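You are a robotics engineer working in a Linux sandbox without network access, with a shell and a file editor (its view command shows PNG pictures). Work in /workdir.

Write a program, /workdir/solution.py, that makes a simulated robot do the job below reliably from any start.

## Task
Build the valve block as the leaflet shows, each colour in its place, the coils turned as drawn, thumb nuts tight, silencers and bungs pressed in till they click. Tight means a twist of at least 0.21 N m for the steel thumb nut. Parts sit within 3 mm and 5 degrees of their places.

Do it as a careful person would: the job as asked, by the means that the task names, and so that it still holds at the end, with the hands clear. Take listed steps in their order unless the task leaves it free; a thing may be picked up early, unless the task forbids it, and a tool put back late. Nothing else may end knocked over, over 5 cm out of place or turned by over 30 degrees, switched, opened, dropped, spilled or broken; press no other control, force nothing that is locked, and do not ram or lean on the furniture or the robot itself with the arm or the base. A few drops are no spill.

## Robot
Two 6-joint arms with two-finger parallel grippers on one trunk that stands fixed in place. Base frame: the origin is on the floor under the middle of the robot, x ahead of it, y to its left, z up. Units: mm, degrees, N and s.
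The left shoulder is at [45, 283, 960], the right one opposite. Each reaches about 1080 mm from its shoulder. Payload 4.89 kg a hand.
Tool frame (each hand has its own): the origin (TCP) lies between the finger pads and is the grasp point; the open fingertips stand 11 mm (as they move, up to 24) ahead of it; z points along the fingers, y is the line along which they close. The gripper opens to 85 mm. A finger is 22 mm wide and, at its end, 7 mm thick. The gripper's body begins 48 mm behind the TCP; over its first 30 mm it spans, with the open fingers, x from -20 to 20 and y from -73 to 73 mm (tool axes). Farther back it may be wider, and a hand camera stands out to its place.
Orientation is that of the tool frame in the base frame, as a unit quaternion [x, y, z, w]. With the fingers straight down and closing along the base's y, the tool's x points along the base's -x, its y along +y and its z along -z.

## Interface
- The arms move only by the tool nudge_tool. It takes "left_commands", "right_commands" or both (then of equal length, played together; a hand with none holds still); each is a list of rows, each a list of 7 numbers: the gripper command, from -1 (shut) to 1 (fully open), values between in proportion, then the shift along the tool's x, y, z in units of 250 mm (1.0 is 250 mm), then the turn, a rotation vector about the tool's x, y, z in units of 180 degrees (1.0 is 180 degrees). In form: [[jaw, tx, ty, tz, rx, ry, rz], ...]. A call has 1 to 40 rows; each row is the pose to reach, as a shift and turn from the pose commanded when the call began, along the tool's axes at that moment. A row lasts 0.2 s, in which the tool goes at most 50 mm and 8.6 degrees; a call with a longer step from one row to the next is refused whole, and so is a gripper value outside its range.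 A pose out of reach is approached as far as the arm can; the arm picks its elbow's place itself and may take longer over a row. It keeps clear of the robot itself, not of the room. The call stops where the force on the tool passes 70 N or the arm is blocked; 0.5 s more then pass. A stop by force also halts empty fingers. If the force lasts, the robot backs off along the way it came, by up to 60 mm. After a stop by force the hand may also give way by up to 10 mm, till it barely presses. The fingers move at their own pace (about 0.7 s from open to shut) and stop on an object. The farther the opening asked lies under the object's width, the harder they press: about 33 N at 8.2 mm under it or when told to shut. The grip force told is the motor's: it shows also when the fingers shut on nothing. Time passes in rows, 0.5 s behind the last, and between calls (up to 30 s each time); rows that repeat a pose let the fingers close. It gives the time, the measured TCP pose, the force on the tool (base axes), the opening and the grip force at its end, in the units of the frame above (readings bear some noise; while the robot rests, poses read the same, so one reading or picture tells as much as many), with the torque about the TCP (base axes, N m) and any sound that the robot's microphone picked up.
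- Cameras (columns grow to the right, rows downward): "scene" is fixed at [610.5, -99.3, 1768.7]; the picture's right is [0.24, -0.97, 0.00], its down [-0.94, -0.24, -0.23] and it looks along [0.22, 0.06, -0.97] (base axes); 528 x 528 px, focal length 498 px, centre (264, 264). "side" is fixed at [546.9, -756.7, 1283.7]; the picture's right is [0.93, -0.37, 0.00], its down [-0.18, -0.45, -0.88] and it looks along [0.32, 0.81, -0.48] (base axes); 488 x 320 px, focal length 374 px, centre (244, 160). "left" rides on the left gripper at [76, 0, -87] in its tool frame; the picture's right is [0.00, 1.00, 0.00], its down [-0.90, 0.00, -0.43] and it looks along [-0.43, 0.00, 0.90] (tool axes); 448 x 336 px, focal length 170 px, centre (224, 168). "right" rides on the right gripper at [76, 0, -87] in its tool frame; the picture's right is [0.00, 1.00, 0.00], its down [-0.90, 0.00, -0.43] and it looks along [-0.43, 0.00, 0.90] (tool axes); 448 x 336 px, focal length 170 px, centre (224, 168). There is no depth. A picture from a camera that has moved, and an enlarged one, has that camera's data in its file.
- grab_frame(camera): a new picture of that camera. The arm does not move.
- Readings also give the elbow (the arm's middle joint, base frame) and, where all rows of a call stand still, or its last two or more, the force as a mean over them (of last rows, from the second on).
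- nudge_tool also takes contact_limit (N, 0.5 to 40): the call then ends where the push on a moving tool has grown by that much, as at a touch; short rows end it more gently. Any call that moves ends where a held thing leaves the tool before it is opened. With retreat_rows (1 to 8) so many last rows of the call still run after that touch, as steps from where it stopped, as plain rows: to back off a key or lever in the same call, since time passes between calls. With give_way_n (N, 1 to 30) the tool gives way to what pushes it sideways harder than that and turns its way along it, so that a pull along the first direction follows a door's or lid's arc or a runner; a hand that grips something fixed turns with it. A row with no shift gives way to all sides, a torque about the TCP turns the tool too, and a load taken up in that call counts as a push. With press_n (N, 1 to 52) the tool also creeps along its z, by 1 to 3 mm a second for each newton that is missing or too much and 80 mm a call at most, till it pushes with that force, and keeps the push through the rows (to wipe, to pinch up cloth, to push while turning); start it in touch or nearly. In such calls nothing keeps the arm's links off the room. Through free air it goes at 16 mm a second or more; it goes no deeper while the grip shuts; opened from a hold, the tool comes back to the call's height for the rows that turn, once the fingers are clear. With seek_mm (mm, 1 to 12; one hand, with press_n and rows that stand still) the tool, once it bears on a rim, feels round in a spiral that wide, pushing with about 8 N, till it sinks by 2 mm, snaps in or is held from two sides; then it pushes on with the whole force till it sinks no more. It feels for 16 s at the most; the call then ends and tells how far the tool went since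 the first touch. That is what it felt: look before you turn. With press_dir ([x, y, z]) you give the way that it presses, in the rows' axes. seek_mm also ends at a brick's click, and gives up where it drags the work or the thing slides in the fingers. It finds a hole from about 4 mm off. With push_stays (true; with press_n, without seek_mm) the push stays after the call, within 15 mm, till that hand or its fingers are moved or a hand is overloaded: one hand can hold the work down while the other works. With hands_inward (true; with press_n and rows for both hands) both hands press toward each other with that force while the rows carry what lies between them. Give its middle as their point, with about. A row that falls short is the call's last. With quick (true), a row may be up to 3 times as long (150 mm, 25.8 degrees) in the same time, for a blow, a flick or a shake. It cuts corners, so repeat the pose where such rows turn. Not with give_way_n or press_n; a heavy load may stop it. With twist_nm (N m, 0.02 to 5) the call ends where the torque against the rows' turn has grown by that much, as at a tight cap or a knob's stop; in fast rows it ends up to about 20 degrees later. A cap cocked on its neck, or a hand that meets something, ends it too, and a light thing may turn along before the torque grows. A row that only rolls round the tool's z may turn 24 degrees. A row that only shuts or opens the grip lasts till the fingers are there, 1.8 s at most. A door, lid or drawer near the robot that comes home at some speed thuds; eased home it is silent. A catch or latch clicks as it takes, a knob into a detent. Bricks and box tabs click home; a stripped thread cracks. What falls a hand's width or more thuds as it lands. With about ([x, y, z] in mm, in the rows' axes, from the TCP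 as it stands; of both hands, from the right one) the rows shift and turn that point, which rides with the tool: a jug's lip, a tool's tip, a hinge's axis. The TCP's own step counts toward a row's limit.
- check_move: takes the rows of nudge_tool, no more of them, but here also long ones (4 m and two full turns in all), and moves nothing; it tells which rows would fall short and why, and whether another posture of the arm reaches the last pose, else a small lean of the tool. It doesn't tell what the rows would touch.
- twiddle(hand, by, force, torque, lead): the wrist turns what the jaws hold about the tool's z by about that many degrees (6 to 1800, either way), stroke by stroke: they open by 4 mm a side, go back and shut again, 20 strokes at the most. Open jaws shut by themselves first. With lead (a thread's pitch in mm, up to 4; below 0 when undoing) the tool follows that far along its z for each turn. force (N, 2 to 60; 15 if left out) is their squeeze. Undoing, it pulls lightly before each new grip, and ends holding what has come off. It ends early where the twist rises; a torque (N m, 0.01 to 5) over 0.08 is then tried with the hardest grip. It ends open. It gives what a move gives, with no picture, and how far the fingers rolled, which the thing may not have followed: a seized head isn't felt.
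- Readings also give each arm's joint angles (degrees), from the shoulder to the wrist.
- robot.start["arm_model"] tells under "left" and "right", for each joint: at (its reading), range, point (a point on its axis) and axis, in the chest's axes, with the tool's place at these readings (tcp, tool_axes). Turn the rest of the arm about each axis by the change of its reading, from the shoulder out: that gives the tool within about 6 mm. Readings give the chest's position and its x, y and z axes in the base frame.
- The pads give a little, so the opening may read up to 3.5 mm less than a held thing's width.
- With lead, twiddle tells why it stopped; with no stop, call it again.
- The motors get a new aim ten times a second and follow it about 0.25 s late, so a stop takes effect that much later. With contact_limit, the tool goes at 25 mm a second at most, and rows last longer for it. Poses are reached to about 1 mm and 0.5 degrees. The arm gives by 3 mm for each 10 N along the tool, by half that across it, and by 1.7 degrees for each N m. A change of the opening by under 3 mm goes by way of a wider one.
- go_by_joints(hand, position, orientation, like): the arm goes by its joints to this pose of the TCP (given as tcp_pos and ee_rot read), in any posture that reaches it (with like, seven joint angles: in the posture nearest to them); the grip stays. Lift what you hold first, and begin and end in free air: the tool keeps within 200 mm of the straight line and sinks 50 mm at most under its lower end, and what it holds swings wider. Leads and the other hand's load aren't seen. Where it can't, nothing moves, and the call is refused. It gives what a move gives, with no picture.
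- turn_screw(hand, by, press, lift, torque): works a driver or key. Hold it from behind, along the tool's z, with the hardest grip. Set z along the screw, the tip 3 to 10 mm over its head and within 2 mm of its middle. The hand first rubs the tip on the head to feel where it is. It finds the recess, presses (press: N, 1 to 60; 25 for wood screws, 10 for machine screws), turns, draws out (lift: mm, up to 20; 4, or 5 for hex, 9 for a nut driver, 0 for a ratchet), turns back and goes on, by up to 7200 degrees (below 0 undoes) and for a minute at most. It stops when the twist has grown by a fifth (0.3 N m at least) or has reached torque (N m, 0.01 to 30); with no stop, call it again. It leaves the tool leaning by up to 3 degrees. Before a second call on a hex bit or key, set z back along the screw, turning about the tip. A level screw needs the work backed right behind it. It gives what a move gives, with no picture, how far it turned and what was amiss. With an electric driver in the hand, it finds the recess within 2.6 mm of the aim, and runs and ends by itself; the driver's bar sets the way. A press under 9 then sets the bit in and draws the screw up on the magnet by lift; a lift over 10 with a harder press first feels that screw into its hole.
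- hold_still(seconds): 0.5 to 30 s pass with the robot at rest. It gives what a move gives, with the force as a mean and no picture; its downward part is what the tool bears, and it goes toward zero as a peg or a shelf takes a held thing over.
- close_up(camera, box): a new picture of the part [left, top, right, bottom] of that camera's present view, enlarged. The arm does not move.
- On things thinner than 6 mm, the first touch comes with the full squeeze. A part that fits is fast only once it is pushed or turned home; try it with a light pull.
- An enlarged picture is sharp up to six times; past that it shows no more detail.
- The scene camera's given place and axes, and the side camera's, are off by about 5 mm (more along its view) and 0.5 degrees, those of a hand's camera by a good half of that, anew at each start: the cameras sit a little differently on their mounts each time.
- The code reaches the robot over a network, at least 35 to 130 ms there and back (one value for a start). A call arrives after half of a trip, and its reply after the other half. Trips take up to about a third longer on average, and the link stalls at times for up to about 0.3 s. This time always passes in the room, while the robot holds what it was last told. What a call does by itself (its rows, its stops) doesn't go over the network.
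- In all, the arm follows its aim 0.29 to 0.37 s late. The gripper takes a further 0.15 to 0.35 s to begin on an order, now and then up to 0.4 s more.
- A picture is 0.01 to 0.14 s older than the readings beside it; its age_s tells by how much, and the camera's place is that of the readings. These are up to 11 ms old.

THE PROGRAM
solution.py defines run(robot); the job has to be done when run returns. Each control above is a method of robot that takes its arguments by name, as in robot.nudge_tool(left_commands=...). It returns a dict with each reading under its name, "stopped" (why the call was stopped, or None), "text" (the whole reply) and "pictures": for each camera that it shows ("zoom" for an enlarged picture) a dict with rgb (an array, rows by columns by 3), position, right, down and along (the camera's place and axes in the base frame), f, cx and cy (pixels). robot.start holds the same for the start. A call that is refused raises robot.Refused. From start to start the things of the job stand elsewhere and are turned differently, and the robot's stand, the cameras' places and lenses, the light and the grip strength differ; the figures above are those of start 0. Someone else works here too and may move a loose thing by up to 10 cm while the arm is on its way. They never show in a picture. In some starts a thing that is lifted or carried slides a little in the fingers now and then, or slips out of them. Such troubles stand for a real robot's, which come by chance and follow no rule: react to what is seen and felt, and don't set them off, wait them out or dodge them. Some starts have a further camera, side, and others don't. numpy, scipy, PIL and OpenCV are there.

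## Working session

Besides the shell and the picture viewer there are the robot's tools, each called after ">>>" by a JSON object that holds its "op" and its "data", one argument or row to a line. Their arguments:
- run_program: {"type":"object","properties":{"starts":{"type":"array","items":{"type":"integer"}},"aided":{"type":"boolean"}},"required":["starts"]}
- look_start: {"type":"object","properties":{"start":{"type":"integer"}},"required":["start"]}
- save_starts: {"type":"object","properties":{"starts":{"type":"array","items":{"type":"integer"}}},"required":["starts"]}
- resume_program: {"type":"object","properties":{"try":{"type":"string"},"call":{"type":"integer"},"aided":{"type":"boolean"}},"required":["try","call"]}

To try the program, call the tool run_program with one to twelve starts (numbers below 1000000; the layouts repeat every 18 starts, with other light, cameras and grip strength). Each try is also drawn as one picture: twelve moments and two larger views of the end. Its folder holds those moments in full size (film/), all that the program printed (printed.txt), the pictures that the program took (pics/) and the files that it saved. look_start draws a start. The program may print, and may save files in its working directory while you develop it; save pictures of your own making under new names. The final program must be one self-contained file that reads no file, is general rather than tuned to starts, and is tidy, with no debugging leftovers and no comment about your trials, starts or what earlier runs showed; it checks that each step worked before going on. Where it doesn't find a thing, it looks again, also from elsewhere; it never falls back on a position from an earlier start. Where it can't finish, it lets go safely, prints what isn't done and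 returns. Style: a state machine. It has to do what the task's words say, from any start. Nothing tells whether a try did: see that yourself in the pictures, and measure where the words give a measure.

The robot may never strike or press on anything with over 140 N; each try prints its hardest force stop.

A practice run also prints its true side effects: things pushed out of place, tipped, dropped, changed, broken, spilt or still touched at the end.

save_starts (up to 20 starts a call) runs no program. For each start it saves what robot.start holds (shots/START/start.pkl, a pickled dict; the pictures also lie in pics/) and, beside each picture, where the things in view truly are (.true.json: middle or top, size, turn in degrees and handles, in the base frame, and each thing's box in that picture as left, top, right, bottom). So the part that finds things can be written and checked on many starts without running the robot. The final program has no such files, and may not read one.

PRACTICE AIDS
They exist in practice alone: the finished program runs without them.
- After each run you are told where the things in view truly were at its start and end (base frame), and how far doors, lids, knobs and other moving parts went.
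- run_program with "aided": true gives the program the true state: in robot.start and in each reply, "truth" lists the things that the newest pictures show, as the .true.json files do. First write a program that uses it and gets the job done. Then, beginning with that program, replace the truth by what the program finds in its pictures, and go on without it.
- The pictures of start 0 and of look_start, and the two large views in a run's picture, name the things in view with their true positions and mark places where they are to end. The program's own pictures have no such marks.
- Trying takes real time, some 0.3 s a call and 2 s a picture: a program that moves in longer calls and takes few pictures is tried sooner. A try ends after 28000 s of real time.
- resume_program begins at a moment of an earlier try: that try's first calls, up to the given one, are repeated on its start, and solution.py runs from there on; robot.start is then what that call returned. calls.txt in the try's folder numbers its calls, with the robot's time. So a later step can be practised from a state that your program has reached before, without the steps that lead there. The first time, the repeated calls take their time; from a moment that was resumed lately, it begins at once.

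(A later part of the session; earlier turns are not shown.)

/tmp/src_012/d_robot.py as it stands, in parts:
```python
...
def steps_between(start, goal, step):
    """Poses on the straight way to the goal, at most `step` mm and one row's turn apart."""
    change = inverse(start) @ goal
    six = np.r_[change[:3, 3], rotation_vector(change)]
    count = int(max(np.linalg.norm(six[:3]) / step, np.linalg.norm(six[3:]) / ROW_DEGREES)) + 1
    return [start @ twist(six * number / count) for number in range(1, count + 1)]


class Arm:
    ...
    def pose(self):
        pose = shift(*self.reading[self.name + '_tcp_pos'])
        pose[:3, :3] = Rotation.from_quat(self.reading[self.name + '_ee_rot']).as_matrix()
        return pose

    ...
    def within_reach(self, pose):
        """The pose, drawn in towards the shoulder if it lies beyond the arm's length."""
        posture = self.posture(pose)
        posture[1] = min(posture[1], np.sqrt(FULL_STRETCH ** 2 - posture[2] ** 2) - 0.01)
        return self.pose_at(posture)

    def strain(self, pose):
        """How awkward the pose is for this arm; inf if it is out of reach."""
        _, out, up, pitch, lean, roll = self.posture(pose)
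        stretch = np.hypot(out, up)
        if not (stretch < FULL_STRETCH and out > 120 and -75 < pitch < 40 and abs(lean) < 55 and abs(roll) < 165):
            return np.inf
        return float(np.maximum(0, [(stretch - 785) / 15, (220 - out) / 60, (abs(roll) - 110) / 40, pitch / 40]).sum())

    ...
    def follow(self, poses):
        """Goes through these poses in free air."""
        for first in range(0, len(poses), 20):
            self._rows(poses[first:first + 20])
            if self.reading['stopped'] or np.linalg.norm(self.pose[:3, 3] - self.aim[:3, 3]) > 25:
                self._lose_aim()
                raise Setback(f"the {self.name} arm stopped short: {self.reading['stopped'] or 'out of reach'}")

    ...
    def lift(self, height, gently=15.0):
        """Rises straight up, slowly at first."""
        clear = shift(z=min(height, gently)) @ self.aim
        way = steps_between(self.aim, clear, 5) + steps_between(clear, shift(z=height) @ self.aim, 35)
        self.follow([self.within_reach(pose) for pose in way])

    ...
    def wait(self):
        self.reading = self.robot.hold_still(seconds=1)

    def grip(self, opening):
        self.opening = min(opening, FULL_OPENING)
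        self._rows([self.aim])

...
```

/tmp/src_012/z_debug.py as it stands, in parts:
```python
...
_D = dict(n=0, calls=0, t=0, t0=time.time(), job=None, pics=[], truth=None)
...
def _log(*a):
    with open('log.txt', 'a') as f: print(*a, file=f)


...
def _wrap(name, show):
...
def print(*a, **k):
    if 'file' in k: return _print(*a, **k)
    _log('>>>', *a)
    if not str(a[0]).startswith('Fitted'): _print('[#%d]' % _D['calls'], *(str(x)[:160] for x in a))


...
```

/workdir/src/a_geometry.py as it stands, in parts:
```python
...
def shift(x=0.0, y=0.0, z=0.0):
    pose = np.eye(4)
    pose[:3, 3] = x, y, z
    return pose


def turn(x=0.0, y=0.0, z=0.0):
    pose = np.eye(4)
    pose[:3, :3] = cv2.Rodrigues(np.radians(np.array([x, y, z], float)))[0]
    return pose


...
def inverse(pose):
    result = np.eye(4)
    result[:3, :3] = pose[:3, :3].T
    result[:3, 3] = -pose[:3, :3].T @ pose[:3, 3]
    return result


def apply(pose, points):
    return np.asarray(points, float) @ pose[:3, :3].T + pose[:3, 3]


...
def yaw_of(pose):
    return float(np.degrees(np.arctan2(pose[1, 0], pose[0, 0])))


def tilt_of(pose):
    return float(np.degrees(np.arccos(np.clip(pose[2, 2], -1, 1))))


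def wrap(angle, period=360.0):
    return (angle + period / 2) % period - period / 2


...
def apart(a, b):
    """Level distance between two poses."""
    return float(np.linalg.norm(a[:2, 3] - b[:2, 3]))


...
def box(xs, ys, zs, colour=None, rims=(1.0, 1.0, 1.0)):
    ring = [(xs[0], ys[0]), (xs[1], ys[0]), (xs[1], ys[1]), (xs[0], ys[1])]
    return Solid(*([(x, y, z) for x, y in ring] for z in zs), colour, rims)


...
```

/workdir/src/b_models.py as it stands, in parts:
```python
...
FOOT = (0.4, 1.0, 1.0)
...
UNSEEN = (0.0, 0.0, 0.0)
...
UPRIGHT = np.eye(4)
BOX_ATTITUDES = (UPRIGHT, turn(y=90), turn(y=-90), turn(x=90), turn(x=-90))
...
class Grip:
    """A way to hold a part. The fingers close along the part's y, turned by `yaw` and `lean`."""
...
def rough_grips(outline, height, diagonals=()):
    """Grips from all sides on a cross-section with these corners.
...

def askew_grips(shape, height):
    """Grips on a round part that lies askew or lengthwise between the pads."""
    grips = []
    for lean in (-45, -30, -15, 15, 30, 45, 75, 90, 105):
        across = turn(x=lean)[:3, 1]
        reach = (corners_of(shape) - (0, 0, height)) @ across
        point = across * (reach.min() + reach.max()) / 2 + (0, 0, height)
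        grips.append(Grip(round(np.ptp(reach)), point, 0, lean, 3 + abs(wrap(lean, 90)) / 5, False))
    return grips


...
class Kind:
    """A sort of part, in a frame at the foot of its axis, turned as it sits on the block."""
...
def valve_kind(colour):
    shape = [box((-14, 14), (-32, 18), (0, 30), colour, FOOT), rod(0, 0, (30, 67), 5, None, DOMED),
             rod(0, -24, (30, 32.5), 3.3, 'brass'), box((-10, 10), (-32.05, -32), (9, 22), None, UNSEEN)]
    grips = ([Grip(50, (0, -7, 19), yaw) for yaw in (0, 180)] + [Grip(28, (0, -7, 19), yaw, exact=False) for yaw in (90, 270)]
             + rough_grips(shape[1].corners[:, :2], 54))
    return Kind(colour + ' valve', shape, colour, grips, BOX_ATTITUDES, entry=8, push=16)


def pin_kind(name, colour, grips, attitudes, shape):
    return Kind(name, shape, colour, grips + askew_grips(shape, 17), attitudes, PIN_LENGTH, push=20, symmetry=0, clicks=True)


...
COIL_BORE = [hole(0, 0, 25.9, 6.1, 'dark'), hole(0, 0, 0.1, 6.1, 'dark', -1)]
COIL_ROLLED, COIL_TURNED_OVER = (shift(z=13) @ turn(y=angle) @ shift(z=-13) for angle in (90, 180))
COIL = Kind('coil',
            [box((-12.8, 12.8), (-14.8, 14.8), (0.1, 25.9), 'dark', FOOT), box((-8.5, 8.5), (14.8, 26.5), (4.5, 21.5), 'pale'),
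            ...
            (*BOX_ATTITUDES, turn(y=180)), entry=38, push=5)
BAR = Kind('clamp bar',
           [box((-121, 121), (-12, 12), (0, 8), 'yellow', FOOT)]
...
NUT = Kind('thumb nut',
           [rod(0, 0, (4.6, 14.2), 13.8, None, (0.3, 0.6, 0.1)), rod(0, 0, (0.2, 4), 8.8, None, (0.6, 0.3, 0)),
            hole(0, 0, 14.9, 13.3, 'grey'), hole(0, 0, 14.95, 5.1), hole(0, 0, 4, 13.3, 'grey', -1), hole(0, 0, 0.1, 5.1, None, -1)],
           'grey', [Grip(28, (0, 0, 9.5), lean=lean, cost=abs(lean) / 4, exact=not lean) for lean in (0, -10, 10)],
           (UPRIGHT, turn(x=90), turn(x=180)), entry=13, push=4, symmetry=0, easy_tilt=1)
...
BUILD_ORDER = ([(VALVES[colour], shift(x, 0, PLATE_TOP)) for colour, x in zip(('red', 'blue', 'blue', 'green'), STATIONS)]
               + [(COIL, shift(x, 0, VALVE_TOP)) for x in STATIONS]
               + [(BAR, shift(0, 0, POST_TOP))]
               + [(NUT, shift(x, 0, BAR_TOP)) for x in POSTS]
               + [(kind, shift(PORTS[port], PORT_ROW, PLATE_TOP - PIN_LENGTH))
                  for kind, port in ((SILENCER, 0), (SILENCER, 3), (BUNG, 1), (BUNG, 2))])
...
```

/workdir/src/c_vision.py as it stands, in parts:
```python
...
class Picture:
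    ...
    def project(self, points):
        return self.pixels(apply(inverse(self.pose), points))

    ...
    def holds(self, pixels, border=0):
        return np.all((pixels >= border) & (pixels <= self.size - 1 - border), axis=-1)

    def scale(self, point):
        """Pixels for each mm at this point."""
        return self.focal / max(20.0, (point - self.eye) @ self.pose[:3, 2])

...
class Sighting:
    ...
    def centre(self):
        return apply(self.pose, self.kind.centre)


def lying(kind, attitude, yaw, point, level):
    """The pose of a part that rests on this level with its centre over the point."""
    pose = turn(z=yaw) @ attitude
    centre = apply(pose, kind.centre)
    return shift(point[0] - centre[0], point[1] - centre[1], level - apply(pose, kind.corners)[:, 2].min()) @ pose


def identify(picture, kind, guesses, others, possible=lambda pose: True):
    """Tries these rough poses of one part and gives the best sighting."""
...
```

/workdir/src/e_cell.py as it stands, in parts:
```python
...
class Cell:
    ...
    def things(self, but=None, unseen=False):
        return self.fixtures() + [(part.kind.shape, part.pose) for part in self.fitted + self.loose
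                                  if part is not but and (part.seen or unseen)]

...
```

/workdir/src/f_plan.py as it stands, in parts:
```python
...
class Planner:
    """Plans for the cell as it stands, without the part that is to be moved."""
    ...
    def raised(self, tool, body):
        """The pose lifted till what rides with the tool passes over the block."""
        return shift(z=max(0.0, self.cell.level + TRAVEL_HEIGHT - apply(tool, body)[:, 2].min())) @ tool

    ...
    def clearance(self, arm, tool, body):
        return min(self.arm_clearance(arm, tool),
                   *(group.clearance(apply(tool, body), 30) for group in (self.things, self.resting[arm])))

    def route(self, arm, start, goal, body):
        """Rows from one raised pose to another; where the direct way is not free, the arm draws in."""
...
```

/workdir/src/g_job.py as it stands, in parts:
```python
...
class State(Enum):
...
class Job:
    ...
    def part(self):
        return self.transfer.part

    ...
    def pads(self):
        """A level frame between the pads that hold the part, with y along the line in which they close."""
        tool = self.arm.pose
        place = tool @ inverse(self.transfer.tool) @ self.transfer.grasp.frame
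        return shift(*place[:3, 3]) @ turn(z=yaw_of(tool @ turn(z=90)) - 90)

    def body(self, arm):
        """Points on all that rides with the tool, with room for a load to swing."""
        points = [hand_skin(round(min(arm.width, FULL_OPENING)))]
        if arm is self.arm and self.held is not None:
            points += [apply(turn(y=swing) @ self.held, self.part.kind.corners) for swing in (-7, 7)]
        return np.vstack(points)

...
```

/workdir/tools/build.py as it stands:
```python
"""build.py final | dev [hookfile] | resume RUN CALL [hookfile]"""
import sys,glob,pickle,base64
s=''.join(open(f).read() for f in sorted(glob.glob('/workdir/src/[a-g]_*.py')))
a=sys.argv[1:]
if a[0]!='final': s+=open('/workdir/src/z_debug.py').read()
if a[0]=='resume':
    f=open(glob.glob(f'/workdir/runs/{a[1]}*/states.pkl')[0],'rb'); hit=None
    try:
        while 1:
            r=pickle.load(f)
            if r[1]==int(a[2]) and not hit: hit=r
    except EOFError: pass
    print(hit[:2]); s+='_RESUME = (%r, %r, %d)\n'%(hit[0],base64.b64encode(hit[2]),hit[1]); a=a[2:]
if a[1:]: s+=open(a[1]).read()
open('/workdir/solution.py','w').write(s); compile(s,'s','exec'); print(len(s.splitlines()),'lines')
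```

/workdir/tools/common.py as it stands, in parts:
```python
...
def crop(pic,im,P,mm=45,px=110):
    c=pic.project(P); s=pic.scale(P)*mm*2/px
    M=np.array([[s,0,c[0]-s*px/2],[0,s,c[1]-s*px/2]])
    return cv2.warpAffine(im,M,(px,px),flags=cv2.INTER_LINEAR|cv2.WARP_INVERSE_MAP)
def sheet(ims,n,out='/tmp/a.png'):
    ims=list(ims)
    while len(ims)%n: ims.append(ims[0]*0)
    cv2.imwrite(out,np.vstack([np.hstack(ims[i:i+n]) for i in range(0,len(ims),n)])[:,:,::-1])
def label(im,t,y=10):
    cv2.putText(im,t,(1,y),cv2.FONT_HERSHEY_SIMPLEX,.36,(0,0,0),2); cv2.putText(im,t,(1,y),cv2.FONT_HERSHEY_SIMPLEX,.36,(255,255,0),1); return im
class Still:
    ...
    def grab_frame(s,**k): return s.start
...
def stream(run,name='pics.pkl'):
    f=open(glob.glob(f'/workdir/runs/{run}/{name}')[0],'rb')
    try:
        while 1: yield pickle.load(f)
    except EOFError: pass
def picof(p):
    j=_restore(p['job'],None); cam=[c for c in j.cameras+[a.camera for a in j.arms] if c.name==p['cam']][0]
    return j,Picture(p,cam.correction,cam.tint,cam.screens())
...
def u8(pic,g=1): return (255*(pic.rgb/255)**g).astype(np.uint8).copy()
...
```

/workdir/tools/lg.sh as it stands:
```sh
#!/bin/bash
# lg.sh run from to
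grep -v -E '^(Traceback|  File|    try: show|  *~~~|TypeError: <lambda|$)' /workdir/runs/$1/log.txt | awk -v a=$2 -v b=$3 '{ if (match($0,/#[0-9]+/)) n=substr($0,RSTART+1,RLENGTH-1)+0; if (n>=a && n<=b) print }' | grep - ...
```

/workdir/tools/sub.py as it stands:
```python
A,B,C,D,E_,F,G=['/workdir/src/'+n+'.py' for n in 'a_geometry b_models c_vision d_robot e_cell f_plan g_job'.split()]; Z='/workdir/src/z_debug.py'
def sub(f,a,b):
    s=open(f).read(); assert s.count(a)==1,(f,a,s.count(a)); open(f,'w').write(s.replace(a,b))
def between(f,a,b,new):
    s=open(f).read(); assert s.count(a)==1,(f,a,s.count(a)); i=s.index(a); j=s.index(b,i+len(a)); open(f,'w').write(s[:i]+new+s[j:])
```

```bash
cd /workdir; cat > /tmp/e.py <<'EOF'
exec(open('tools/sub.py').read())
sub(B,'"""Grips on a round part that lies askew or lengthwise between the pads."""','"""Grips on a part that lies on its side, askew or lengthwise between the pads."""')
sub(B,"3 + abs(wrap(lean, 90)) / 5, False))\n    return grips","3 + abs(wrap(lean, 90)) / 5, False))\n    return [grip for grip in grips if grip.width < 75]")
sub(B,"rough_grips(shape[1].corners[:, :2], 54))","rough_grips(shape[1].corners[:, :2], 54) + askew_grips(shape, 20, 9))")
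sub(B,"def askew_grips(shape, height):","def askew_grips(shape, height, cost):")
sub(B,"lean, 3 + abs(wrap","lean, cost + abs(wrap")
sub(B,"askew_grips(shape, 17)","askew_grips(shape, 17, 3)")
between(B,"COIL = Kind(","BAR = Kind","""COIL_SHAPE = [box((-12.8, 12.8), (-14.8, 14.8), (0.1, 25.9), 'dark', FOOT), box((-8.5, 8.5), (14.8, 26.5), (4.5, 21.5), 'pale'),
              *COIL_BORE, box((-10, 10), (-14.85, -14.8), (7, 19), None, UNSEEN)]
COIL = Kind('coil', COIL_SHAPE, 'grey',
            [Grip(42, (0, 6, 13), yaw) for yaw in (0, 180)] + [Grip(26, (0, 0, 17), yaw, exact=False) for yaw in (90, 270)]
            + rough_grips([(-13, -15), (13, -15), (13, 15), (9, 15), (9, 27), (-9, 27), (-9, 15), (-13, 15)], 15, (30, 45))
            + askew_grips(COIL_SHAPE, 13, 7),
            (*BOX_ATTITUDES, turn(y=180)), entry=38, push=5)
""")
EOF
python /tmp/e.py; cat > exp/dropper.py <<'E'
_drops = {}
def _drop(job, rng, tilt=50):
    arm = job.arm; planner, body = Planner(job.cell, job.arms), job.body(arm)
    arm.lift(planner.raised(arm.aim, body)[2, 3] - arm.aim[2, 3])
    way = [arm.aim] + planner.route(arm, arm.aim, arm.within_reach(planner.raised(job.goal @ inverse(job.held), body)), body)
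    way = way[:1 + int(rng.uniform(0.1, 0.85) * len(way))]
    arm.follow(way)
    for _ in range(20):
        t = planner.raised(arm.aim @ turn(rng.uniform(-20, 20), rng.uniform(-tilt, tilt)), body)
        if arm.strain(t) < 3 and planner.clearance(arm, t, body) > 18:
            arm.follow(steps_between(arm.aim, t, 40)); break
    arm.grip(arm.width + 25); arm.wait(); arm.grip(0)
    nm = job.part.kind.name.split()
    r = job.robot.grab_frame(camera='scene')
    ts = [t for t in r['truth'] if nm[0] in t['name'] and nm[-1] in t['name'] and all(np.linalg.norm(t['centre'][:2] - p.centre[:2]) > 14 for p in job.cell.loose + job.cell.fitted if p.kind is job.part.kind)]
    print('DROP', nm[-1], *[(apply(inverse(job.cell.block), t['centre']).round(), t['tilt']) for t in ts], 'from', apply(inverse(job.cell.block), arm.pose[:3, 3])[:2].round())
    return State.RECOVER
E
cat exp/dropper.py > exp/pins.py; cat >> exp/pins.py <<'E'
BUILD_ORDER[:] = [BUILD_ORDER[i] for i in (13, 11, 14, 12, 9, 10)] + BUILD_ORDER[:9]
def _hook(job, state):
    if job.setbacks >= 3: return State.DONE
    if state is State.CARRY and job.transfer.seats:
        n = len(job.cell.fitted); c = _drops[n] = _drops.get(n, 0) + 1
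        if c <= (4 if n == 4 else 1): return _drop(job, np.random.default_rng(int(_D['t'] * 10)), 65 if n == 4 else 40)
        if n == 4: return State.DONE
E
python tools/build.py dev exp/pins.py
```

```text
2208 lines
```

>>> {"op": "run_program", "data": {
  "starts": [55,60,62,64],
  "aided": true
}}

```text
start 55: the program ran to its end; ended at 2785 s after 1065 calls; force stops 0; side effects: vb nut on the floor; picture: runs/013_start55/film.png
truly, at the start (base frame, mm): red air valve middle [684.0, 83.0, 774.0], turned -153.0 degrees; solenoid coil middle [1001.0, -177.0, 753.0], turned -63.0 degrees; blue air valve middle [936.0, -14.0, 774.0], turned -97.0 degrees; solenoid coil middle [709.0, -89.0, 753.0], turned 129.0 degrees; blue air valve middle [822.0, 245.0, 774.0], turned 115.0 degrees; solenoid coil middle [1024.0, -345.0, 753.0], turned -38.0 degrees; green air valve middle [839.0, 170.0, 774.0], turned -117.0 degrees; solenoid coil middle [709.0, -288.0, 753.0], turned 60.0 degrees; yellow clamp bar middle [943.0, -290.0, 758.0], turned -90.0 degrees; steel thumb nut middle [829.0, -366.0, 747.0], turned 179.0 degrees; steel thumb nut middle [772.0, -428.0, 747.0], turned 91.0 degrees; bronze silencer middle [953.0, 269.0, 764.0], turned -90.0 degrees; bronze silencer middle [953.0, 223.0, 764.0], turned -90.0 degrees; orange port bung middle [953.0, 177.0, 758.0], turned -90.0 degrees; orange port bung middle [953.0, 131.0, 758.0], turned -90.0 degrees
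truly, at the end (base frame, mm): red air valve middle [681.0, 84.0, 774.0], turned -159.0 degrees; solenoid coil middle [1001.0, -177.0, 753.0], turned -63.0 degrees; blue air valve middle [936.0, -14.0, 774.0], turned -97.0 degrees; solenoid coil middle [709.0, -89.0, 753.0], turned 129.0 degrees; blue air valve middle [822.0, 245.0, 774.0], turned 115.0 degrees; solenoid coil middle [1024.0, -345.0, 753.0], turned -38.0 degrees; green air valve middle [839.0, 170.0, 774.0], turned -117.0 degrees; solenoid coil middle [709.0, -288.0, 753.0], turned 60.0 degrees; yellow clamp bar middle [943.0, -290.0, 758.0], turned -90.0 degrees; steel thumb nut middle [988.0, -1196.0, 14.0], turned -71.0 degrees; steel thumb nut middle [666.0, -163.0, 754.0], turned -1.0 degrees; bronze silencer middle [780.0, 28.0, 779.0], turned -30.0 degrees; bronze silencer middle [781.0, -128.0, 779.0], turned -152.0 degrees; orange port bung middle [780.0, -76.0, 772.0], turned 131.0 degrees; orange port bung middle [780.0, -24.0, 772.0], turned 0.0 degrees; valve block leaflet middle [1169.0, -42.0, 873.0], turned -87.0 degrees
[#71] DROP bung (array([ -66., -142.,    7.]), 90) from [-50. -33.]
[#117] DROP silencer (array([-199.,   55.,    8.]), 97) from [-200.   59.]
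[#179] DROP bung (array([ 36., 116.,   7.]), 90) from [-47. -63.]
[#195] GRASP: the bung is not in the fingers
[#279] DROP silencer (array([ 117., -111.,    8.]), 97) from [ 104. -137.]
[#345] DROP nut (array([-72., -93.,   7.]), 180) from [-64. -87.]
[#415] DROP nut (array([-158.,  -63.,    7.]), 180) from [-95. -25.]
[#482] DROP nut (array([ 355., -126., -726.]), 90) from [ -51. -123.]
[#812] GRASP: the hand touched something on its way down to the thumb nut
[#1065] SEARCH: no thumb nut is to be seen
[#1065] fitted 4 t 2784.9 real 4496

start 60: the program ran to its end; ended at 468 s after 314 calls; force stops 0; side effects: vb blank on the floor; picture: runs/013_start60/film.png
truly, at the start (base frame, mm): red air valve middle [806.0, 386.0, 774.0], turned -1.0 degrees; solenoid coil middle [796.0, -209.0, 753.0], turned 7.0 degrees; blue air valve middle [686.0, 87.0, 774.0], turned 125.0 degrees; solenoid coil middle [682.0, -199.0, 753.0], turned 2.0 degrees; blue air valve middle [921.0, -18.0, 774.0], turned 61.0 degrees; solenoid coil middle [829.0, -275.0, 753.0], turned 37.0 degrees; green air valve middle [713.0, -135.0, 774.0], turned 172.0 degrees; solenoid coil middle [898.0, -305.0, 753.0], turned -14.0 degrees; yellow clamp bar middle [943.0, -240.0, 758.0], turned -90.0 degrees; steel thumb nut middle [964.0, -426.0, 747.0], turned 50.0 degrees; steel thumb nut middle [1022.0, -221.0, 747.0], turned -42.0 degrees; bronze silencer middle [953.0, 319.0, 764.0], turned -90.0 degrees; bronze silencer middle [953.0, 273.0, 764.0], turned -90.0 degrees; orange port bung middle [953.0, 227.0, 758.0], turned -90.0 degrees; orange port bung middle [953.0, 181.0, 758.0], turned -90.0 degrees; blue plug middle [820.0, -523.0, 763.0], turned 90.0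 degrees
truly, at the end (base frame, mm): red air valve middle [806.0, 386.0, 774.0], turned -1.0 degrees; solenoid coil middle [796.0, -209.0, 753.0], turned 7.0 degrees; blue air valve middle [686.0, 87.0, 774.0], turned 125.0 degrees; solenoid coil middle [682.0, -199.0, 753.0], turned 2.0 degrees; blue air valve middle [921.0, -18.0, 774.0], turned 61.0 degrees; solenoid coil middle [829.0, -275.0, 753.0], turned 37.0 degrees; green air valve middle [713.0, -135.0, 774.0], turned 172.0 degrees; solenoid coil middle [898.0, -305.0, 753.0], turned -14.0 degrees; yellow clamp bar middle [943.0, -240.0, 758.0], turned -90.0 degrees; steel thumb nut middle [964.0, -426.0, 747.0], turned 50.0 degrees; steel thumb nut middle [1022.0, -221.0, 747.0], turned -42.0 degrees; bronze silencer middle [780.0, 78.0, 779.0], turned -15.0 degrees; bronze silencer middle [737.0, 138.0, 748.0], turned -21.0 degrees; orange port bung middle [780.0, 26.0, 772.0], turned -165.0 degrees; blue plug middle [820.0, -523.0, 763.0], turned 90.0 degrees; valve block leaflet middle [1112.0, 53.0, 873.0], turned -94.0 degrees
[#72] DROP bung (array([-171.,   50.,    6.]), 90) from [-164.   68.]
[#114] DROP silencer (array([-139., -103.,    7.]), 97) from [-193.   54.]
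[#189] DROP bung (array([ 415., -705., -734.]), 90) from [-69. -94.]
[#314] SEARCH: no bung is to be seen
[#314] fitted 2 t 467.5 real 673

start 62: the program ran to its end; ended at 563 s after 355 calls; force stops 0; side effects: vb silencer on the floor; picture: runs/013_start62/film.png
truly, at the start (base frame, mm): red air valve middle [844.0, 320.0, 774.0], turned 136.0 degrees; solenoid coil middle [1002.0, -25.0, 753.0], turned 2.0 degrees; blue air valve middle [693.0, -170.0, 774.0], turned 102.0 degrees; solenoid coil middle [658.0, -362.0, 753.0], turned -112.0 degrees; blue air valve middle [710.0, -93.0, 774.0], turned 106.0 degrees; solenoid coil middle [761.0, -247.0, 753.0], turned -59.0 degrees; green air valve middle [721.0, 185.0, 774.0], turned -54.0 degrees; solenoid coil middle [837.0, -446.0, 753.0], turned 36.0 degrees; yellow clamp bar middle [943.0, -340.0, 758.0], turned -90.0 degrees; steel thumb nut middle [646.0, -292.0, 747.0], turned 82.0 degrees; steel thumb nut middle [763.0, -322.0, 747.0], turned 21.0 degrees; bronze silencer middle [953.0, 219.0, 764.0], turned -90.0 degrees; bronze silencer middle [953.0, 173.0, 764.0], turned -90.0 degrees; orange port bung middle [953.0, 127.0, 758.0], turned -90.0 degrees; orange port bung middle [953.0, 81.0, 758.0], turned -90.0 degrees
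truly, at the end (base frame, mm): red air valve middle [844.0, 320.0, 774.0], turned 136.0 degrees; solenoid coil middle [1002.0, -25.0, 753.0], turned 2.0 degrees; blue air valve middle [693.0, -170.0, 774.0], turned 102.0 degrees; solenoid coil middle [658.0, -362.0, 753.0], turned -112.0 degrees; blue air valve middle [710.0, -93.0, 774.0], turned 106.0 degrees; solenoid coil middle [761.0, -247.0, 753.0], turned -59.0 degrees; green air valve middle [721.0, 185.0, 774.0], turned -54.0 degrees; solenoid coil middle [837.0, -446.0, 753.0], turned 36.0 degrees; yellow clamp bar middle [943.0, -340.0, 758.0], turned -90.0 degrees; steel thumb nut middle [646.0, -292.0, 747.0], turned 82.0 degrees; steel thumb nut middle [763.0, -322.0, 747.0], turned 21.0 degrees; bronze silencer middle [780.0, -22.0, 779.0], turned -3.0 degrees; bronze silencer middle [201.0, -180.0, 8.0], turned 97.0 degrees; orange port bung middle [780.0, -74.0, 772.0], turned -91.0 degrees; orange port bung middle [832.0, -29.0, 784.0], turned -61.0 degrees; valve block leaflet middle [1157.0, -57.0, 873.0], turned -95.0 degrees
[#68] DROP bung (array([-71.,  -8.,  44.]), 0) from [-64. -13.]
[#150] DROP silencer (array([  79., -640., -732.]), 97) from [-103.  -30.]
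[#355] SEARCH: no bung is to be seen
[#355] fitted 2 t 563.4 real 928

start 64: the program ran to its end; ended at 378 s after 189 calls; force stops 0; side effects: none; picture: runs/013_start64/film.png
truly, at the start (base frame, mm): red air valve middle [551.0, 155.0, 774.0], turned 122.0 degrees; solenoid coil middle [904.0, -485.0, 753.0], turned -124.0 degrees; blue air valve middle [626.0, -90.0, 774.0], turned 74.0 degrees; solenoid coil middle [755.0, -402.0, 753.0], turned -90.0 degrees; blue air valve middle [561.0, -12.0, 774.0], turned -93.0 degrees; solenoid coil middle [1046.0, -392.0, 753.0], turned -104.0 degrees; green air valve middle [856.0, -76.0, 774.0], turned 22.0 degrees; solenoid coil middle [736.0, -289.0, 753.0], turned 37.0 degrees; yellow clamp bar middle [1049.0, -281.0, 758.0], turned -45.0 degrees; steel thumb nut middle [946.0, -106.0, 747.0], turned -54.0 degrees; steel thumb nut middle [956.0, -541.0, 747.0], turned -65.0 degrees; bronze silencer middle [660.0, 122.0, 764.0], turned -45.0 degrees; bronze silencer middle [693.0, 89.0, 764.0], turned -45.0 degrees; orange port bung middle [725.0, 57.0, 758.0], turned -45.0 degrees; orange port bung middle [758.0, 24.0, 758.0], turned -45.0 degrees
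truly, at the end (base frame, mm): red air valve middle [551.0, 155.0, 774.0], turned 122.0 degrees; solenoid coil middle [904.0, -485.0, 753.0], turned -124.0 degrees; blue air valve middle [626.0, -90.0, 774.0], turned 74.0 degrees; solenoid coil middle [755.0, -402.0, 753.0], turned -90.0 degrees; blue air valve middle [560.0, -11.0, 774.0], turned -95.0 degrees; solenoid coil middle [1046.0, -392.0, 753.0], turned -104.0 degrees; green air valve middle [856.0, -76.0, 774.0], turned 22.0 degrees; solenoid coil middle [736.0, -289.0, 753.0], turned 37.0 degrees; yellow clamp bar middle [1049.0, -281.0, 758.0], turned -45.0 degrees; steel thumb nut middle [946.0, -106.0, 747.0], turned -54.0 degrees; steel thumb nut middle [956.0, -541.0, 747.0], turned -65.0 degrees; bronze silencer middle [600.0, -51.0, 748.0], turned -61.0 degrees; bronze silencer middle [709.0, -171.0, 779.0], turned 30.0 degrees; orange port bung middle [745.0, -208.0, 772.0], turned -180.0 degrees; orange port bung middle [396.0, -9.0, 747.0], turned 36.0 degrees
[#70] DROP bung (array([-54.,  70.,   7.]), 90) from [-76.   8.]
[#113] DROP silencer (array([-240.,  -52.,    8.]), 97) from [-138.   -1.]
[#172] GRASP: the bung is not in the fingers
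Traceback (most recent call last):
  File "solution.py", line 2177, in run
    state = _hook(job, state) or job.advance(state)
            ~~~~~^^^^^^^^^^^^
  File "solution.py", line 2207, in _hook
    if c <= (4 if n == 4 else 1): return _drop(job, np.random.default_rng(int(_D['t'] * 10)), 65 if n == 4 else 40)
                                         ~~~~~^^^^^^^^^^^^^^^^^^^^^^^^^^^^^^^^^^^^^^^^^^^^^^^^^^^^^^^^^^^^^^^^^^^^^
  File "solution.py", line 2191, in _drop
    arm.follow(way)
    ~~~~~~~~~~^^^^^
  File "solution.py", line 1063, in follow
    raise Setback(f"the {self.name} arm stopped short: {self.reading['stopped'] or 'out of reach'}")
<run_path>.Setback: the right arm stopped short: stopped in row 2 (right hand): the held thing left the tool; the commanded pose is now the measured one
```

```bash
cd /workdir; tools/lg.sh 013_start55 74 102 170 | grep -v "pic "; echo; tools/lg.sh 013_start55 186 196 170| grep -v "pic "
```

```text
 #74 nudge l 20 t128 [416.7,328.2,1028.9] F [-0.2,0.9,0.7] w 22.4 
 #75 nudge l 4 t129 [329.9,330.0,1060.0] F [0.0,0.4,0.2] w 22.4 
 see blue valve [943.2 -15.9 740.1] -96.5 tilt 0 0.87 0.88 True
 see blue valve [943.2 -15.9 740.1] -96.5 tilt 0 0.87 0.88 True
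 see blue valve [945.6 -0. 754.1] -97.1 tilt 90 0.66 0.49 False
 see blue valve [942. -31.5 754.1] -95.7 tilt 90 0.64 0.54 True
 see blue valve [933.4 0.8 772.1] -9.4 tilt 90 0.71 0.39 False
 see blue valve [939.3 -30.3 758.1] -7.3 tilt 90 0.72 0.35 False
 see coil [713.4 -87. 740. ] 129.3 tilt 0 0.49 0.77 False
 see coil [713.4 -87. 740. ] 129.3 tilt 0 0.49 0.77 False
 see coil [722.5 -96.8 752.9] 128.4 tilt 90 0.46 0.71 False
 see coil [706.6 -76.7 752.9] 127.6 tilt 90 0.46 0.81 False
 see coil [713.5 -86.6 766. ] -50.4 tilt 180 0.48 0.81 False
 see red valve [687.1 76. 740.1] -153.6 tilt 0 0.98 0.81 True
 see red valve [687.1 76. 740.1] -153.5 tilt 0 0.98 0.80 True
 see red valve [702. 82.9 754.1] -155.6 tilt 90 0.74 0.60 True
 see red valve [695.4 96.2 754.1] 28.5 tilt 90 0.74 0.62 True
 see red valve [693.7 96.6 772.1] -63.8 tilt 90 0.56 0.39 False
 see red valve [680.8 88.6 758.1] -155.3 tilt 90 0.68 0.42 False
 see green valve [845.7 166.1 740.1] -116.8 tilt 0 0.97 0.83 True
 see coil [713.4 -87. 740. ] 129.3 tilt 0 0.49 0.77 False
 see thumb nut [715.6 -86.1 740. ] 0.0 tilt 0 0.74 0.56 False
 see coil [722.8 -97.1 752.9] 129.0 tilt 90 0.45 0.75 False
 see coil [706.7 -76.7 752.9] 127.5 tilt 90 0.46 0.79 False
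 see coil [713.3 -86.6 766. ] -50.4 tilt 180 0.49 0.79 False
 see thumb nut [716. -86.4 755.1] 0.0 tilt 180 0.63 0.45 False
 see bung [688.3 3.8 747. ] 136.1 tilt 90 0.99 0.89 True
 see bung [702.1 18.2 767.4] 0.0 tilt 180 0.70 0.45 False
 see coil [713.9 -86.5 740. ] 127.9 tilt 0 0.59 0.84 True
 see coil [714. -86.5 740. ] 128.1 tilt 0 0.59 0.86 True
 see coil [722.8 -97.1 752.9] 128.6 tilt 90 0.58 0.79 True
 see coil [706.8 -76.5 752.9] 127.0 tilt 90 0.58 0.83 True
 see coil [722.1 -77.9 766.6] 130.7 tilt 90 0.24 0.88 False
 see coil [713.8 -86.3 766. ] -51.8 tilt 180 0.59 0.88 True
 see red valve [687. 76.1 740.1] -153.9 tilt 0 0.97 0.79 True
 see red valve [686.9 76.1 740.1] -154.4 tilt 0 0.96 0.80 True
 see red valve [702. 83. 754.1] -155.2 tilt 90 0.72 0.58 True
 see red valve [695.4 96.4 754.1] 28.5 tilt 90 0.72 0.60 True
 see red valve [690. 101.9 772.1] -59.0 tilt 90 0.55 0.37 False
 see red valve [680.9 88.7 758.1] -154.5 tilt 90 0.71 0.38 False
 see bung [688.4 3.9 747. ] 136.2 tilt 90 1.00 0.85 True
== CHOOSE #78 t130 real 199
== APPROACH #78 t130 real 201 bung left w14 tilt 15/15 cost 3.0 [953.6 130. 744.1] [779.9 -25.2 758.1] [-5.3 0. 40.8]
 #79 nudge l 19 t142 [949.9,133.2,893.1] F [0.7,-0.3,0.0] w 22.4 
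 #81 nudge l 4 t144 [948.7,131.7,846.2] F [-0.4,-0.2,-0.6] w 22.4 
 truth [953.0,131.0,758.0] -90.0 0 [744.0,772.0]
 see bung [953.7 130.3 744.1] 90.2 tilt 0 0.87 0.89 True
== GRASP #82 t144 real 212 bung left w14 tilt 15/15 cost 1.2 [953.7 130.3 744.1] [779.9 -25.2 758.1] [-5.3 0. 40.8]
 #83 nudge l 3 t146 [948.9,132.8,840.9] F [-0.2,-0.6,0.3] w 22.4 
 #84 nudge l 16 t150 [949.0,132.9,785.7] F [-0.1,0.2,0.2] w 22.4 CL 
 #85 nudge l 1 t152 [949.0,132.9,785.8] F [0.3,-0.5,0.5] w 14.1 
 truth [953.0,131.0,758.0] -90.0 1 [744.0,772.0]
 gripped [ 0.1 -0.2 0. 0. 0. 0. ] share 0.94
== CARRY #86 t152 real 221
 #87 nudge l 8 t154 [948.9,134.6,908.1] F [0.1,-0.2,0.0] w 14.1 
 #88 nudge l 20 t159 [793.3,-17.4,908.3] F [-0.2,0.0,1.1] w 14.1 
 #89 nudge l 2 t160 [776.4,-29.2,908.0] F [0.2,0.3,0.0] w 14.1 
 truth [780.0,-26.0,881.0] 0.0 1 [867.0,895.0]
 held [-0.9 -0.8 0. -0. -0. 0. ] share 0.91 off goal [ -1. -0.8 109.1 0. 0.1 0.1]
== INSERT #91 t161 real 237
 #92 nudge l 6 t164 [777.2,-27.8,817.9] F [0.2,0.2,0.7] w 14.1 
 truth [779.0,-24.0,790.0] 0.0 1 [776.0,804.0]
 held [-0.1 0.2 0. 0. -0. -0. ] share 0.77 off goal [ 0.3 0.2 18. -0.1 0.1 0. ]
 #94 nudge l 6 t166 [777.3,-28.3,805.9] F [0.6,-0.5,-3.7] w 14.1 CL ["stopped in row 5 (left hand): TOUCH
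== PRESS_HOME #94 t166 real 243
 #95 nudge l 6 t168 [777.6,-28.3,799.6] F [-5.6,3.6,18.8] w 14.1 {'press_n': 20} ['heard: snap']
 #96 nudge l 5 t169 [777.7,-28.2,799.6] F [-0.2,0.0,2.5] w 14.1 {'press_n': 1.5} 
 #97 nudge l 1 t171 [777.4,-29.3,798.6] F [0.3,-0.6,0.3] w 23.6 
== CHECK_SEAT #97 t171 real 252
 #98 nudge l 4 t172 [778.2,-27.9,844.6] F [0.6,-0.2,-0.2] w 23.6 
 #99 nudge l 1 t173 [778.3,-27.7,844.7] F [0.5,0.3,-0.6] w 23.6 
 truth [780.0,-24.0,772.0] 0.0 2 [758.0,786.0]
 seat [-0.4 -0.3 0. 0. 0. 0. ] 1.00
>>> Fitted: bung
== CHOOSE #100 t173 real 256
== APPROACH #100 t173 real 256 silencer left w16 tilt 8/8 cost 2.2 [953.2 222.2 744.1] [779.8 26.8 758.1] [-2.8 0. 39.8]
 #101 nudge l 5 t176 [776.6,-29.2,894.3] F [-0.8,-0.5,0.7] w 23.6 
 #102 nudge l 20 t181 [927.4,175.4,892.0] F [-0.6,-0.6,-0.7] w 23.6 

 see red valve [687.1 76.1 740.1] -153.6 tilt 0 0.97 0.79 True
 see red valve [686.9 76.1 740.1] -154.3 tilt 0 0.97 0.79 True
 see red valve [701.9 82.9 754.1] -155.6 tilt 90 0.73 0.62 True
 see red valve [695.4 96.4 754.1] 28.5 tilt 90 0.72 0.63 True
 see red valve [693.6 96.9 772.1] -63.1 tilt 90 0.54 0.42 False
 see red valve [680.7 88.6 758.1] -153.9 tilt 90 0.71 0.39 False
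 see blue valve [943.2 -15.9 740.1] -96.5 tilt 0 0.87 0.89 True
 see blue valve [943.2 -15.9 740.1] -96.5 tilt 0 0.87 0.89 True
 see blue valve [945.5 -0.2 754.1] -96.7 tilt 90 0.67 0.54 True
 see blue valve [942. -31.4 754.1] -96.0 tilt 90 0.65 0.54 True
 see blue valve [933.4 1.3 772.1] -8.3 tilt 90 0.70 0.33 False
 see blue valve [943. -0.6 758.1] 172.3 tilt 90 0.76 0.37 False
 see coil [ 996.8 -182. 740. ] -62.1 tilt 0 0.95 0.91 True
 see bung [ 965. -100.1 747. ] -147.3 tilt 90 0.96 0.92 True
 see bung [953.9 -82.4 767.4] 0.0 tilt 180 0.68 0.41 False
 see coil [713.4 -86.9 740. ] 129.1 tilt 0 0.95 0.77 True
 see coil [713.4 -86.9 740. ] 129.2 tilt 0 0.95 0.78 True
 see coil [722.9 -97.1 752.9] 128.4 tilt 90 0.92 0.83 True
 see coil [706.8 -76.6 752.9] 127.3 tilt 90 0.92 0.79 True
 see coil [702.3 -94.4 766.6] -51.0 tilt 90 0.70 0.77 True
 see coil [713.9 -86.4 766. ] -51.9 tilt 180 0.93 0.83 True
 see thumb nut [ 829.7 -369.3 740. ] 0.0 tilt 0 0.99 0.81 True
 see thumb nut [ 829.7 -369.3 740. ] 0.0 tilt 0 0.99 0.81 True
 see thumb nut [ 834.4 -377.6 754.1] -145.4 tilt 90 0.67 0.42 False
 see thumb nut [ 830. -369.9 755.1] 0.0 tilt 180 0.89 0.60 True
 see coil [ 714.4 -293.3 740. ] 59.9 tilt 0 0.93 0.79 True
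 see coil [ 714.3 -293.3 740. ] 61.4 tilt 0 0.94 0.80 True
 see coil [ 707.9 -304.6 752.9] 60.0 tilt 90 0.93 0.62 True
 see coil [ 720.9 -282.1 752.9] 59.6 tilt 90 0.93 0.62 True
 see coil [ 703.4 -284.4 766.6] -119.7 tilt 90 0.83 0.79 True
 see coil [ 714.2 -293. 766. ] -118.3 tilt 180 0.94 0.81 True
== CHOOSE #188 t340 real 484
== APPROACH #188 t340 real 486 bung right w14 tilt 15/0 cost 24.8 [ 965. -100.1 747. ] [717.2 -1.1 747. ] [24.5 0. 21. ]
 #189 nudge r 20 t355 [947.7,-86.4,892.1] F [0.1,0.9,0.7] w 85.1 
 #191 nudge r 4 t358 [948.7,-86.6,848.2] F [-0.6,-0.9,0.4] w 23.6 
 truth [956.0,-87.0,747.0] 33.0 90 [737.0,757.0]
 see bung [964. -99.9 747. ] -146.9 tilt 90 0.95 0.89 True
== GRASP #192 t358 real 501 bung right w14 tilt 15/0 cost 22.8 [964. -99.9 747. ] [ 694.9 -143.9 747. ] [24.5 0. 21. ]
 #193 nudge r 3 t362 [947.5,-85.1,843.0] F [-0.3,-0.7,-0.1] w 23.6 
 #194 nudge r 20 t367 [947.3,-85.2,770.6] F [0.1,0.1,-0.2] w 23.6 CL 
 #195 nudge r 1 t368 [947.9,-85.4,777.0] F [-0.1,0.5,0.4] w 0.0 ['stopped in row 1 (right hand): the held thing left the tool; the commanded pose is now the measured one'
>>> GRASP: the bung is not in the fingers
== RECOVER #195 t368 real 511
 #196 nudge r 1 t370 [948.0,-85.2,776.5] F [0.3,-0.4,1.0] w 22.8 
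== SURVEY #196 t370 real 513
```

```bash
cd /workdir; python - <<'EOF'
exec(open('tools/sub.py').read())
between(Z,"_wrap('identify',","_wrap('fit_hand","""_wrap('identify_lying', lambda r, *a: r.score > 0.9 and _log('      see', r.kind.name, r.centre, '%.1f tilt %.0f  %.2f %.2f' % (yaw_of(r.pose), tilt_of(r.pose), r.colours, r.edges), r.sure))
""")
EOF
tools/lg.sh 013_start55 204 262 170 | grep -E "GRASP|held|gripped|seat|heard|>>>|TOUCH|nudge . 1 |press" | cut -c1-150; echo;  tools/lg.sh 013_start64 165 172 170 | grep -E "GRASP|held|gripped|seat|heard|>>>|TOUCH|nudge . 1 |press|truth"
```

```text
== GRASP #204 t390 real 542 bung right w14 tilt 15/0 cost 23.0 [971.4 -94.8 747. ] [ 694.9 -143.9 747. ] [24.5 0. 21. ]
 #207 nudge r 1 t400 [954.7,-80.5,770.5] F [-0.5,0.3,-0.6] w 13.2 
 gripped [ 0.2 -0.9 0.1 1.6 0.4 0. ] share 0.95
 held [ 0. 0.5 -2.7 -0. -0. -0. ] share 0.97 off goal [124.7 0.7 0.8 0.1 -0.1 0.2]
 #214 nudge r 9 t413 [684.4,-162.2,771.2] F [-0.2,-0.5,0.1] w 13.2 CL ["stopped in row 9 (right hand): TOUCH
 #215 nudge r 1 t415 [684.4,-162.2,771.2] F [0.3,0.6,1.4] w 22.7 
== GRASP #222 t432 real 597 bung right w14 tilt 60/30 cost 14.5 [ 693.6 -144.9 747.4] [780. -77.2 758.1] [-17.2 0. 40.8]
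 #225 nudge r 1 t442 [672.6,-180.0,764.7] F [-0.2,0.5,-0.5] w 14.0 
 gripped [-0. 0.5 0.1 -1.4 -0. 0. ] share 0.88
 held [ 0. -0.7 -1.1 -0. -0. -0. ] share 0.90 off goal [ 0.3 -0.5 109.3 0.2 -0.1 -0.1]
 held [ 0.7 -0.3 0. 0. -0. 0. ] share 0.89 off goal [ 0.2 0.4 16.7 -0.1 0.1 -0. ]
 #234 nudge r 6 t459 [780.8,-94.3,805.7] F [-2.0,0.8,-3.9] w 14.0 CL ["stopped in row 6 (right hand): TOUCH
 #235 nudge r 6 t461 [781.8,-94.8,799.1] F [-7.9,2.3,18.8] w 14.0 {'press_n': 20} ['heard: snap']
 #236 nudge r 5 t463 [781.6,-94.4,799.4] F [0.2,1.5,1.7] w 14.0 {'press_n': 1.5} 
 #237 nudge r 1 t464 [781.5,-95.4,797.9] F [0.5,-0.3,0.5] w 23.6 
 #239 nudge r 1 t467 [782.4,-95.4,842.0] F [-0.3,0.0,0.7] w 23.6 
 seat [ 0.2 -0.7 0. 0. 0. 0. ] 0.97
>>> Fitted: bung
== GRASP #247 t484 real 663 silencer left w16 tilt 3/3 cost 21.2 [874.8 147.1 749.8] [ 700.1 -134.8 749.8] [-19.3 0. 16. ]
 #250 nudge l 1 t495 [892.7,147.3,767.1] F [-0.3,0.0,0.6] w 16.0 
 gripped [-0. -0.8 0.2 -0.8 0. -0.1] share 0.77
 held [ 0.2 0.9 0. -0. -0. 0. ] share 0.79 off goal [-127.8 1.1 -11.6 -0.3 -0. -0. ]
 #257 nudge l 9 t507 [690.7,-148.4,767.3] F [0.4,-0.1,0.6] w 16.0 CL ["stopped in row 9 (left hand): TOUCH
 #258 nudge l 1 t508 [690.7,-148.4,767.3] F [-0.2,-0.1,0.3] w 25.3 

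 truth [536.0,-161.0,747.0] -120.0 90 [737.0,757.0]
== GRASP #169 t323 real 456 bung right w14 tilt 60/30 cost 14.5 [ 548.7 -167.8 747.4] [ 782.8 -244.7 758.2] [-17.2 0. 40.8]
 #172 nudge r 1 t335 [513.5,-147.2,764.2] F [0.3,0.0,-0.5] w 0.2 
>>> GRASP: the bung is not in the fingers
```

```bash
cd /workdir; tools/lg.sh 013_start55 285 410 170 | grep -E "== GRASP|held|gripped|seat|heard|>>>|TOUCH|truth" | cut -c1-130
```

```text
 truth [729.0,-168.0,748.0] -152.0 97 [734.0,762.0]
== GRASP #289 t577 real 790 silencer right w14 tilt 57/38 cost 18.7 [ 720.6 -149.9 749.8] [ 780.2 -129.2 758.1] [-20.1 0. 40. ]
 truth [728.0,-168.0,748.0] -153.0 97 [734.0,761.0]
 gripped [ 0.1 -0.5 -0.8 -0.8 0. -0.1] share 0.78
 truth [781.0,-129.0,888.0] -152.0 3 [868.0,909.0]
 held [-0.2 -0.2 0. -0. -0. -0. ] share 0.85 off goal [ 0.2 -0.2 110.8 0.1 0. -0.1]
 truth [782.0,-129.0,796.0] -152.0 3 [776.0,817.0]
 held [-0.6 -0.3 0. 0. 0. -0. ] share 0.89 off goal [ 0.1 0.4 18.8 0.1 0. -0.1]
 #301 nudge r 7 t601 [764.2,-119.4,810.3] F [-0.5,-0.3,0.4] w 12.4 CL ["stopped in row 4 (right hand): TOUCH
 #303 nudge r 6 t605 [763.7,-119.0,799.9] F [-6.4,-2.7,15.4] w 12.4 {'press_n': 20} ['heard: snap']
 truth [781.0,-128.0,779.0] -152.0 3 [758.0,800.0]
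 seat [1.8 0.4 0. 0. 0. 0. ] 0.91
>>> Fitted: silencer
 truth [772.0,-428.0,747.0] 91.0 0 [740.0,755.0]
== GRASP #313 t621 real 854 thumb nut right w28 tilt 0/0 cost 4.8 [ 772.1 -428.4 740. ] [685. -11.1 740. ] [-0. 0. 26.3]
 truth [772.0,-428.0,748.0] 91.0 1 [740.0,755.0]
 gripped [ 0.1 -1.1 0. 0. 0. 0. ] share 0.96
 truth [685.0,-12.0,875.0] -163.0 1 [867.0,883.0]
 held [-0.8 1.1 0. 0. 0. 0. ] share 0.97 off goal [ -1. 1.2 127.5 -0. -0.2 -0. ]
 #323 nudge r 9 t642 [686.4,-9.9,766.4] F [0.7,0.0,-0.2] w 28.3 CL ["stopped in row 9 (right hand): TOUCH
 truth [686.0,-10.0,747.0] -163.0 0 [740.0,755.0]
== GRASP #332 t661 real 902 thumb nut left w28 tilt 0/0 cost 0.0 [686.2 -10.4 740.1] [839.7 54.9 834.1] [-0. 0. 26.3]
 truth [686.0,-10.0,748.0] -163.0 0 [740.0,755.0]
 gripped [ 0.5 -0.8 -0. 0. 0. 0. ] share 0.89
 #342 nudge l 1 t681 [752.8,13.0,923.3] F [0.3,0.2,0.1] w 52.9 ['heard: thud']
>>> DROP nut (array([-72.,-93.,7.]),180) from [-64. -87.]
 truth [747.0,21.0,747.0] -18.0 180 [740.0,755.0]
 truth [747.0,21.0,747.0] -18.0 180 [740.0,755.0]
 truth [747.0,21.0,747.0] -18.0 180 [740.0,755.0]
 truth [747.0,21.0,747.0] -18.0 180 [740.0,755.0]
 truth [747.0,21.0,747.0] -18.0 180 [740.0,755.0]
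 truth [747.0,21.0,747.0] -18.0 180 [740.0,755.0]
 truth [747.0,21.0,747.0] -18.0 180 [740.0,755.0]
 truth [747.0,21.0,747.0] -18.0 180 [740.0,755.0]
 truth [747.0,21.0,747.0] -18.0 180 [740.0,755.0]
 truth [747.0,21.0,747.0] -18.0 180 [740.0,755.0]
 truth [747.0,21.0,747.0] -18.0 180 [740.0,755.0]
 truth [747.0,21.0,747.0] -18.0 180 [740.0,755.0]
== GRASP #404 t821 real 1151 thumb nut left w28 tilt 0/0 cost 2.0 [747.7 20.1 740. ] [839.7 54.9 834.1] [-0. 0. 26.3]
 truth [747.0,21.0,748.0] -17.0 180 [740.0,755.0]
 gripped [-0.7 -0.8 0. 0. 0. 0. ] share 0.59
```

```bash
cd /workdir; tools/lg.sh 013_start64 173 190 170 | grep -E "GRASP|held|gripped|seat|heard|>>>|TOUCH|nudge . 1 |press|truth"; tools/lg.sh 013_start55 416 1070 170 | grep -E "== GRASP|gripped|>>>|== SEARCH"| cut -c1-150;  cat > /tmp/v.py <<'E'
exec(open('/workdir/tools/common.py').read())
ims=[]; keep=[]
for p in stream('013_start55'):
    if 345<p['n']<480 and p['truth']:
        ts=[t for t in p['truth'] if 'nut' in t['name'] and t['tilt']>170]
        if not ts: continue
        j,pic=picof(p); c=np.array(ts[0]['centre'])
        if pic.scale(c)<1 or not pic.holds(pic.project(c),20): continue
        others=[(s,q) for s,q in j.cell.things() if not (s is NUT.shape and apart(q,shift(*c))<20)]
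        r=[identify(pic,NUT,[lying(NUT,a,0,c,740)],others) for a in (UPRIGHT,turn(x=180))]
        im=crop(pic,u8(pic,.8),c,25,170); label(im,'%d %s'%(p['n'],p['cam'])); label(im,'up %.2f %.2f dn %.2f %.2f'%(r[0].colours,r[0].edges,r[1].colours,r[1].edges),165); ims.append(im); keep.append(p)
    if p['n']>480: break
print(len(ims)); sheet(ims[:32],8); pickle.dump(keep,open('/workdir/tools/nutdown.pkl','wb'))
E
python /tmp/v.py
```

```text
 #173 nudge r 1 t336 [513.5,-147.2,764.2] F [0.7,0.0,0.6] w 23.0 
 truth [460.0,-97.0,747.0] 38.0 90 [739.0,755.0]
== GRASP #183 t363 real 505 bung right w14 tilt 52/38 cost 15.6 [ 469.8 -108.4 747.1] [ 782.8 -244.7 758.2] [-20.1 0. 40. ]
 #186 nudge r 1 t375 [445.6,-77.0,767.1] F [0.3,-0.5,0.4] w 13.7 
 truth [462.0,-97.0,747.0] 42.0 89 [739.0,756.0]
 gripped [ 0. 0.5 0.1 -0. 0. 0. ] share 0.63
 #189 nudge r 8 t378 [444.6,-77.6,898.5] F [-0.2,-0.2,0.2] w 0.0 ['stopped in row 2 (right hand): the held thing left the tool; the commanded pose is now the measured one
== GRASP #434 t890 real 1233 thumb nut right w28 tilt 52/38 cost 21.7 [777.3 106.1 755.1] [ 670. -170.5 754.1] [-14. 0. -11.3]
 gripped [ 1.3 0.6 -0. 0. 0. 0. ] share 0.87
== GRASP #452 t928 real 1282 thumb nut right w28 tilt 0/0 cost 4.8 [ 828.9 -367.1 740. ] [685. -11.1 740. ] [-0. 0. 26.3]
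 gripped [-0.2 -1.1 0. 0. 0. 0. ] share 0.99
== GRASP #471 t968 real 1327 thumb nut left w28 tilt 0/0 cost 0.0 [686.7 -12.1 739.6] [839.7 54.9 834.1] [-0. 0. 27.3]
 gripped [ 0.6 0.3 -0. 0. 0. 0. ] share 0.92
>>> DROP nut (array([ 355.,-126.,-726.]),90) from [ -51. -123.]
== SEARCH #535 t998 real 1714
== SEARCH #599 t1223 real 2091
== SEARCH #663 t1435 real 2459
== SEARCH #727 t1653 real 2868
== SEARCH #793 t1880 real 3231
== GRASP #810 t2082 real 3294 thumb nut right w28 tilt 0/0 cost 8.8 [ 807. -548.7 740. ] [ 670. -161.1 740. ] [-0. 0. 26.3]
>>> GRASP: the hand touched something on its way down to the thumb nut
== SEARCH #867 t2131 real 3626
== SEARCH #919 t2309 real 3962
== SEARCH #988 t2530 real 4296
>>> SEARCH: no thumb nut is to be seen
>>> fitted 4 t 2784.9 real 4496
17
```

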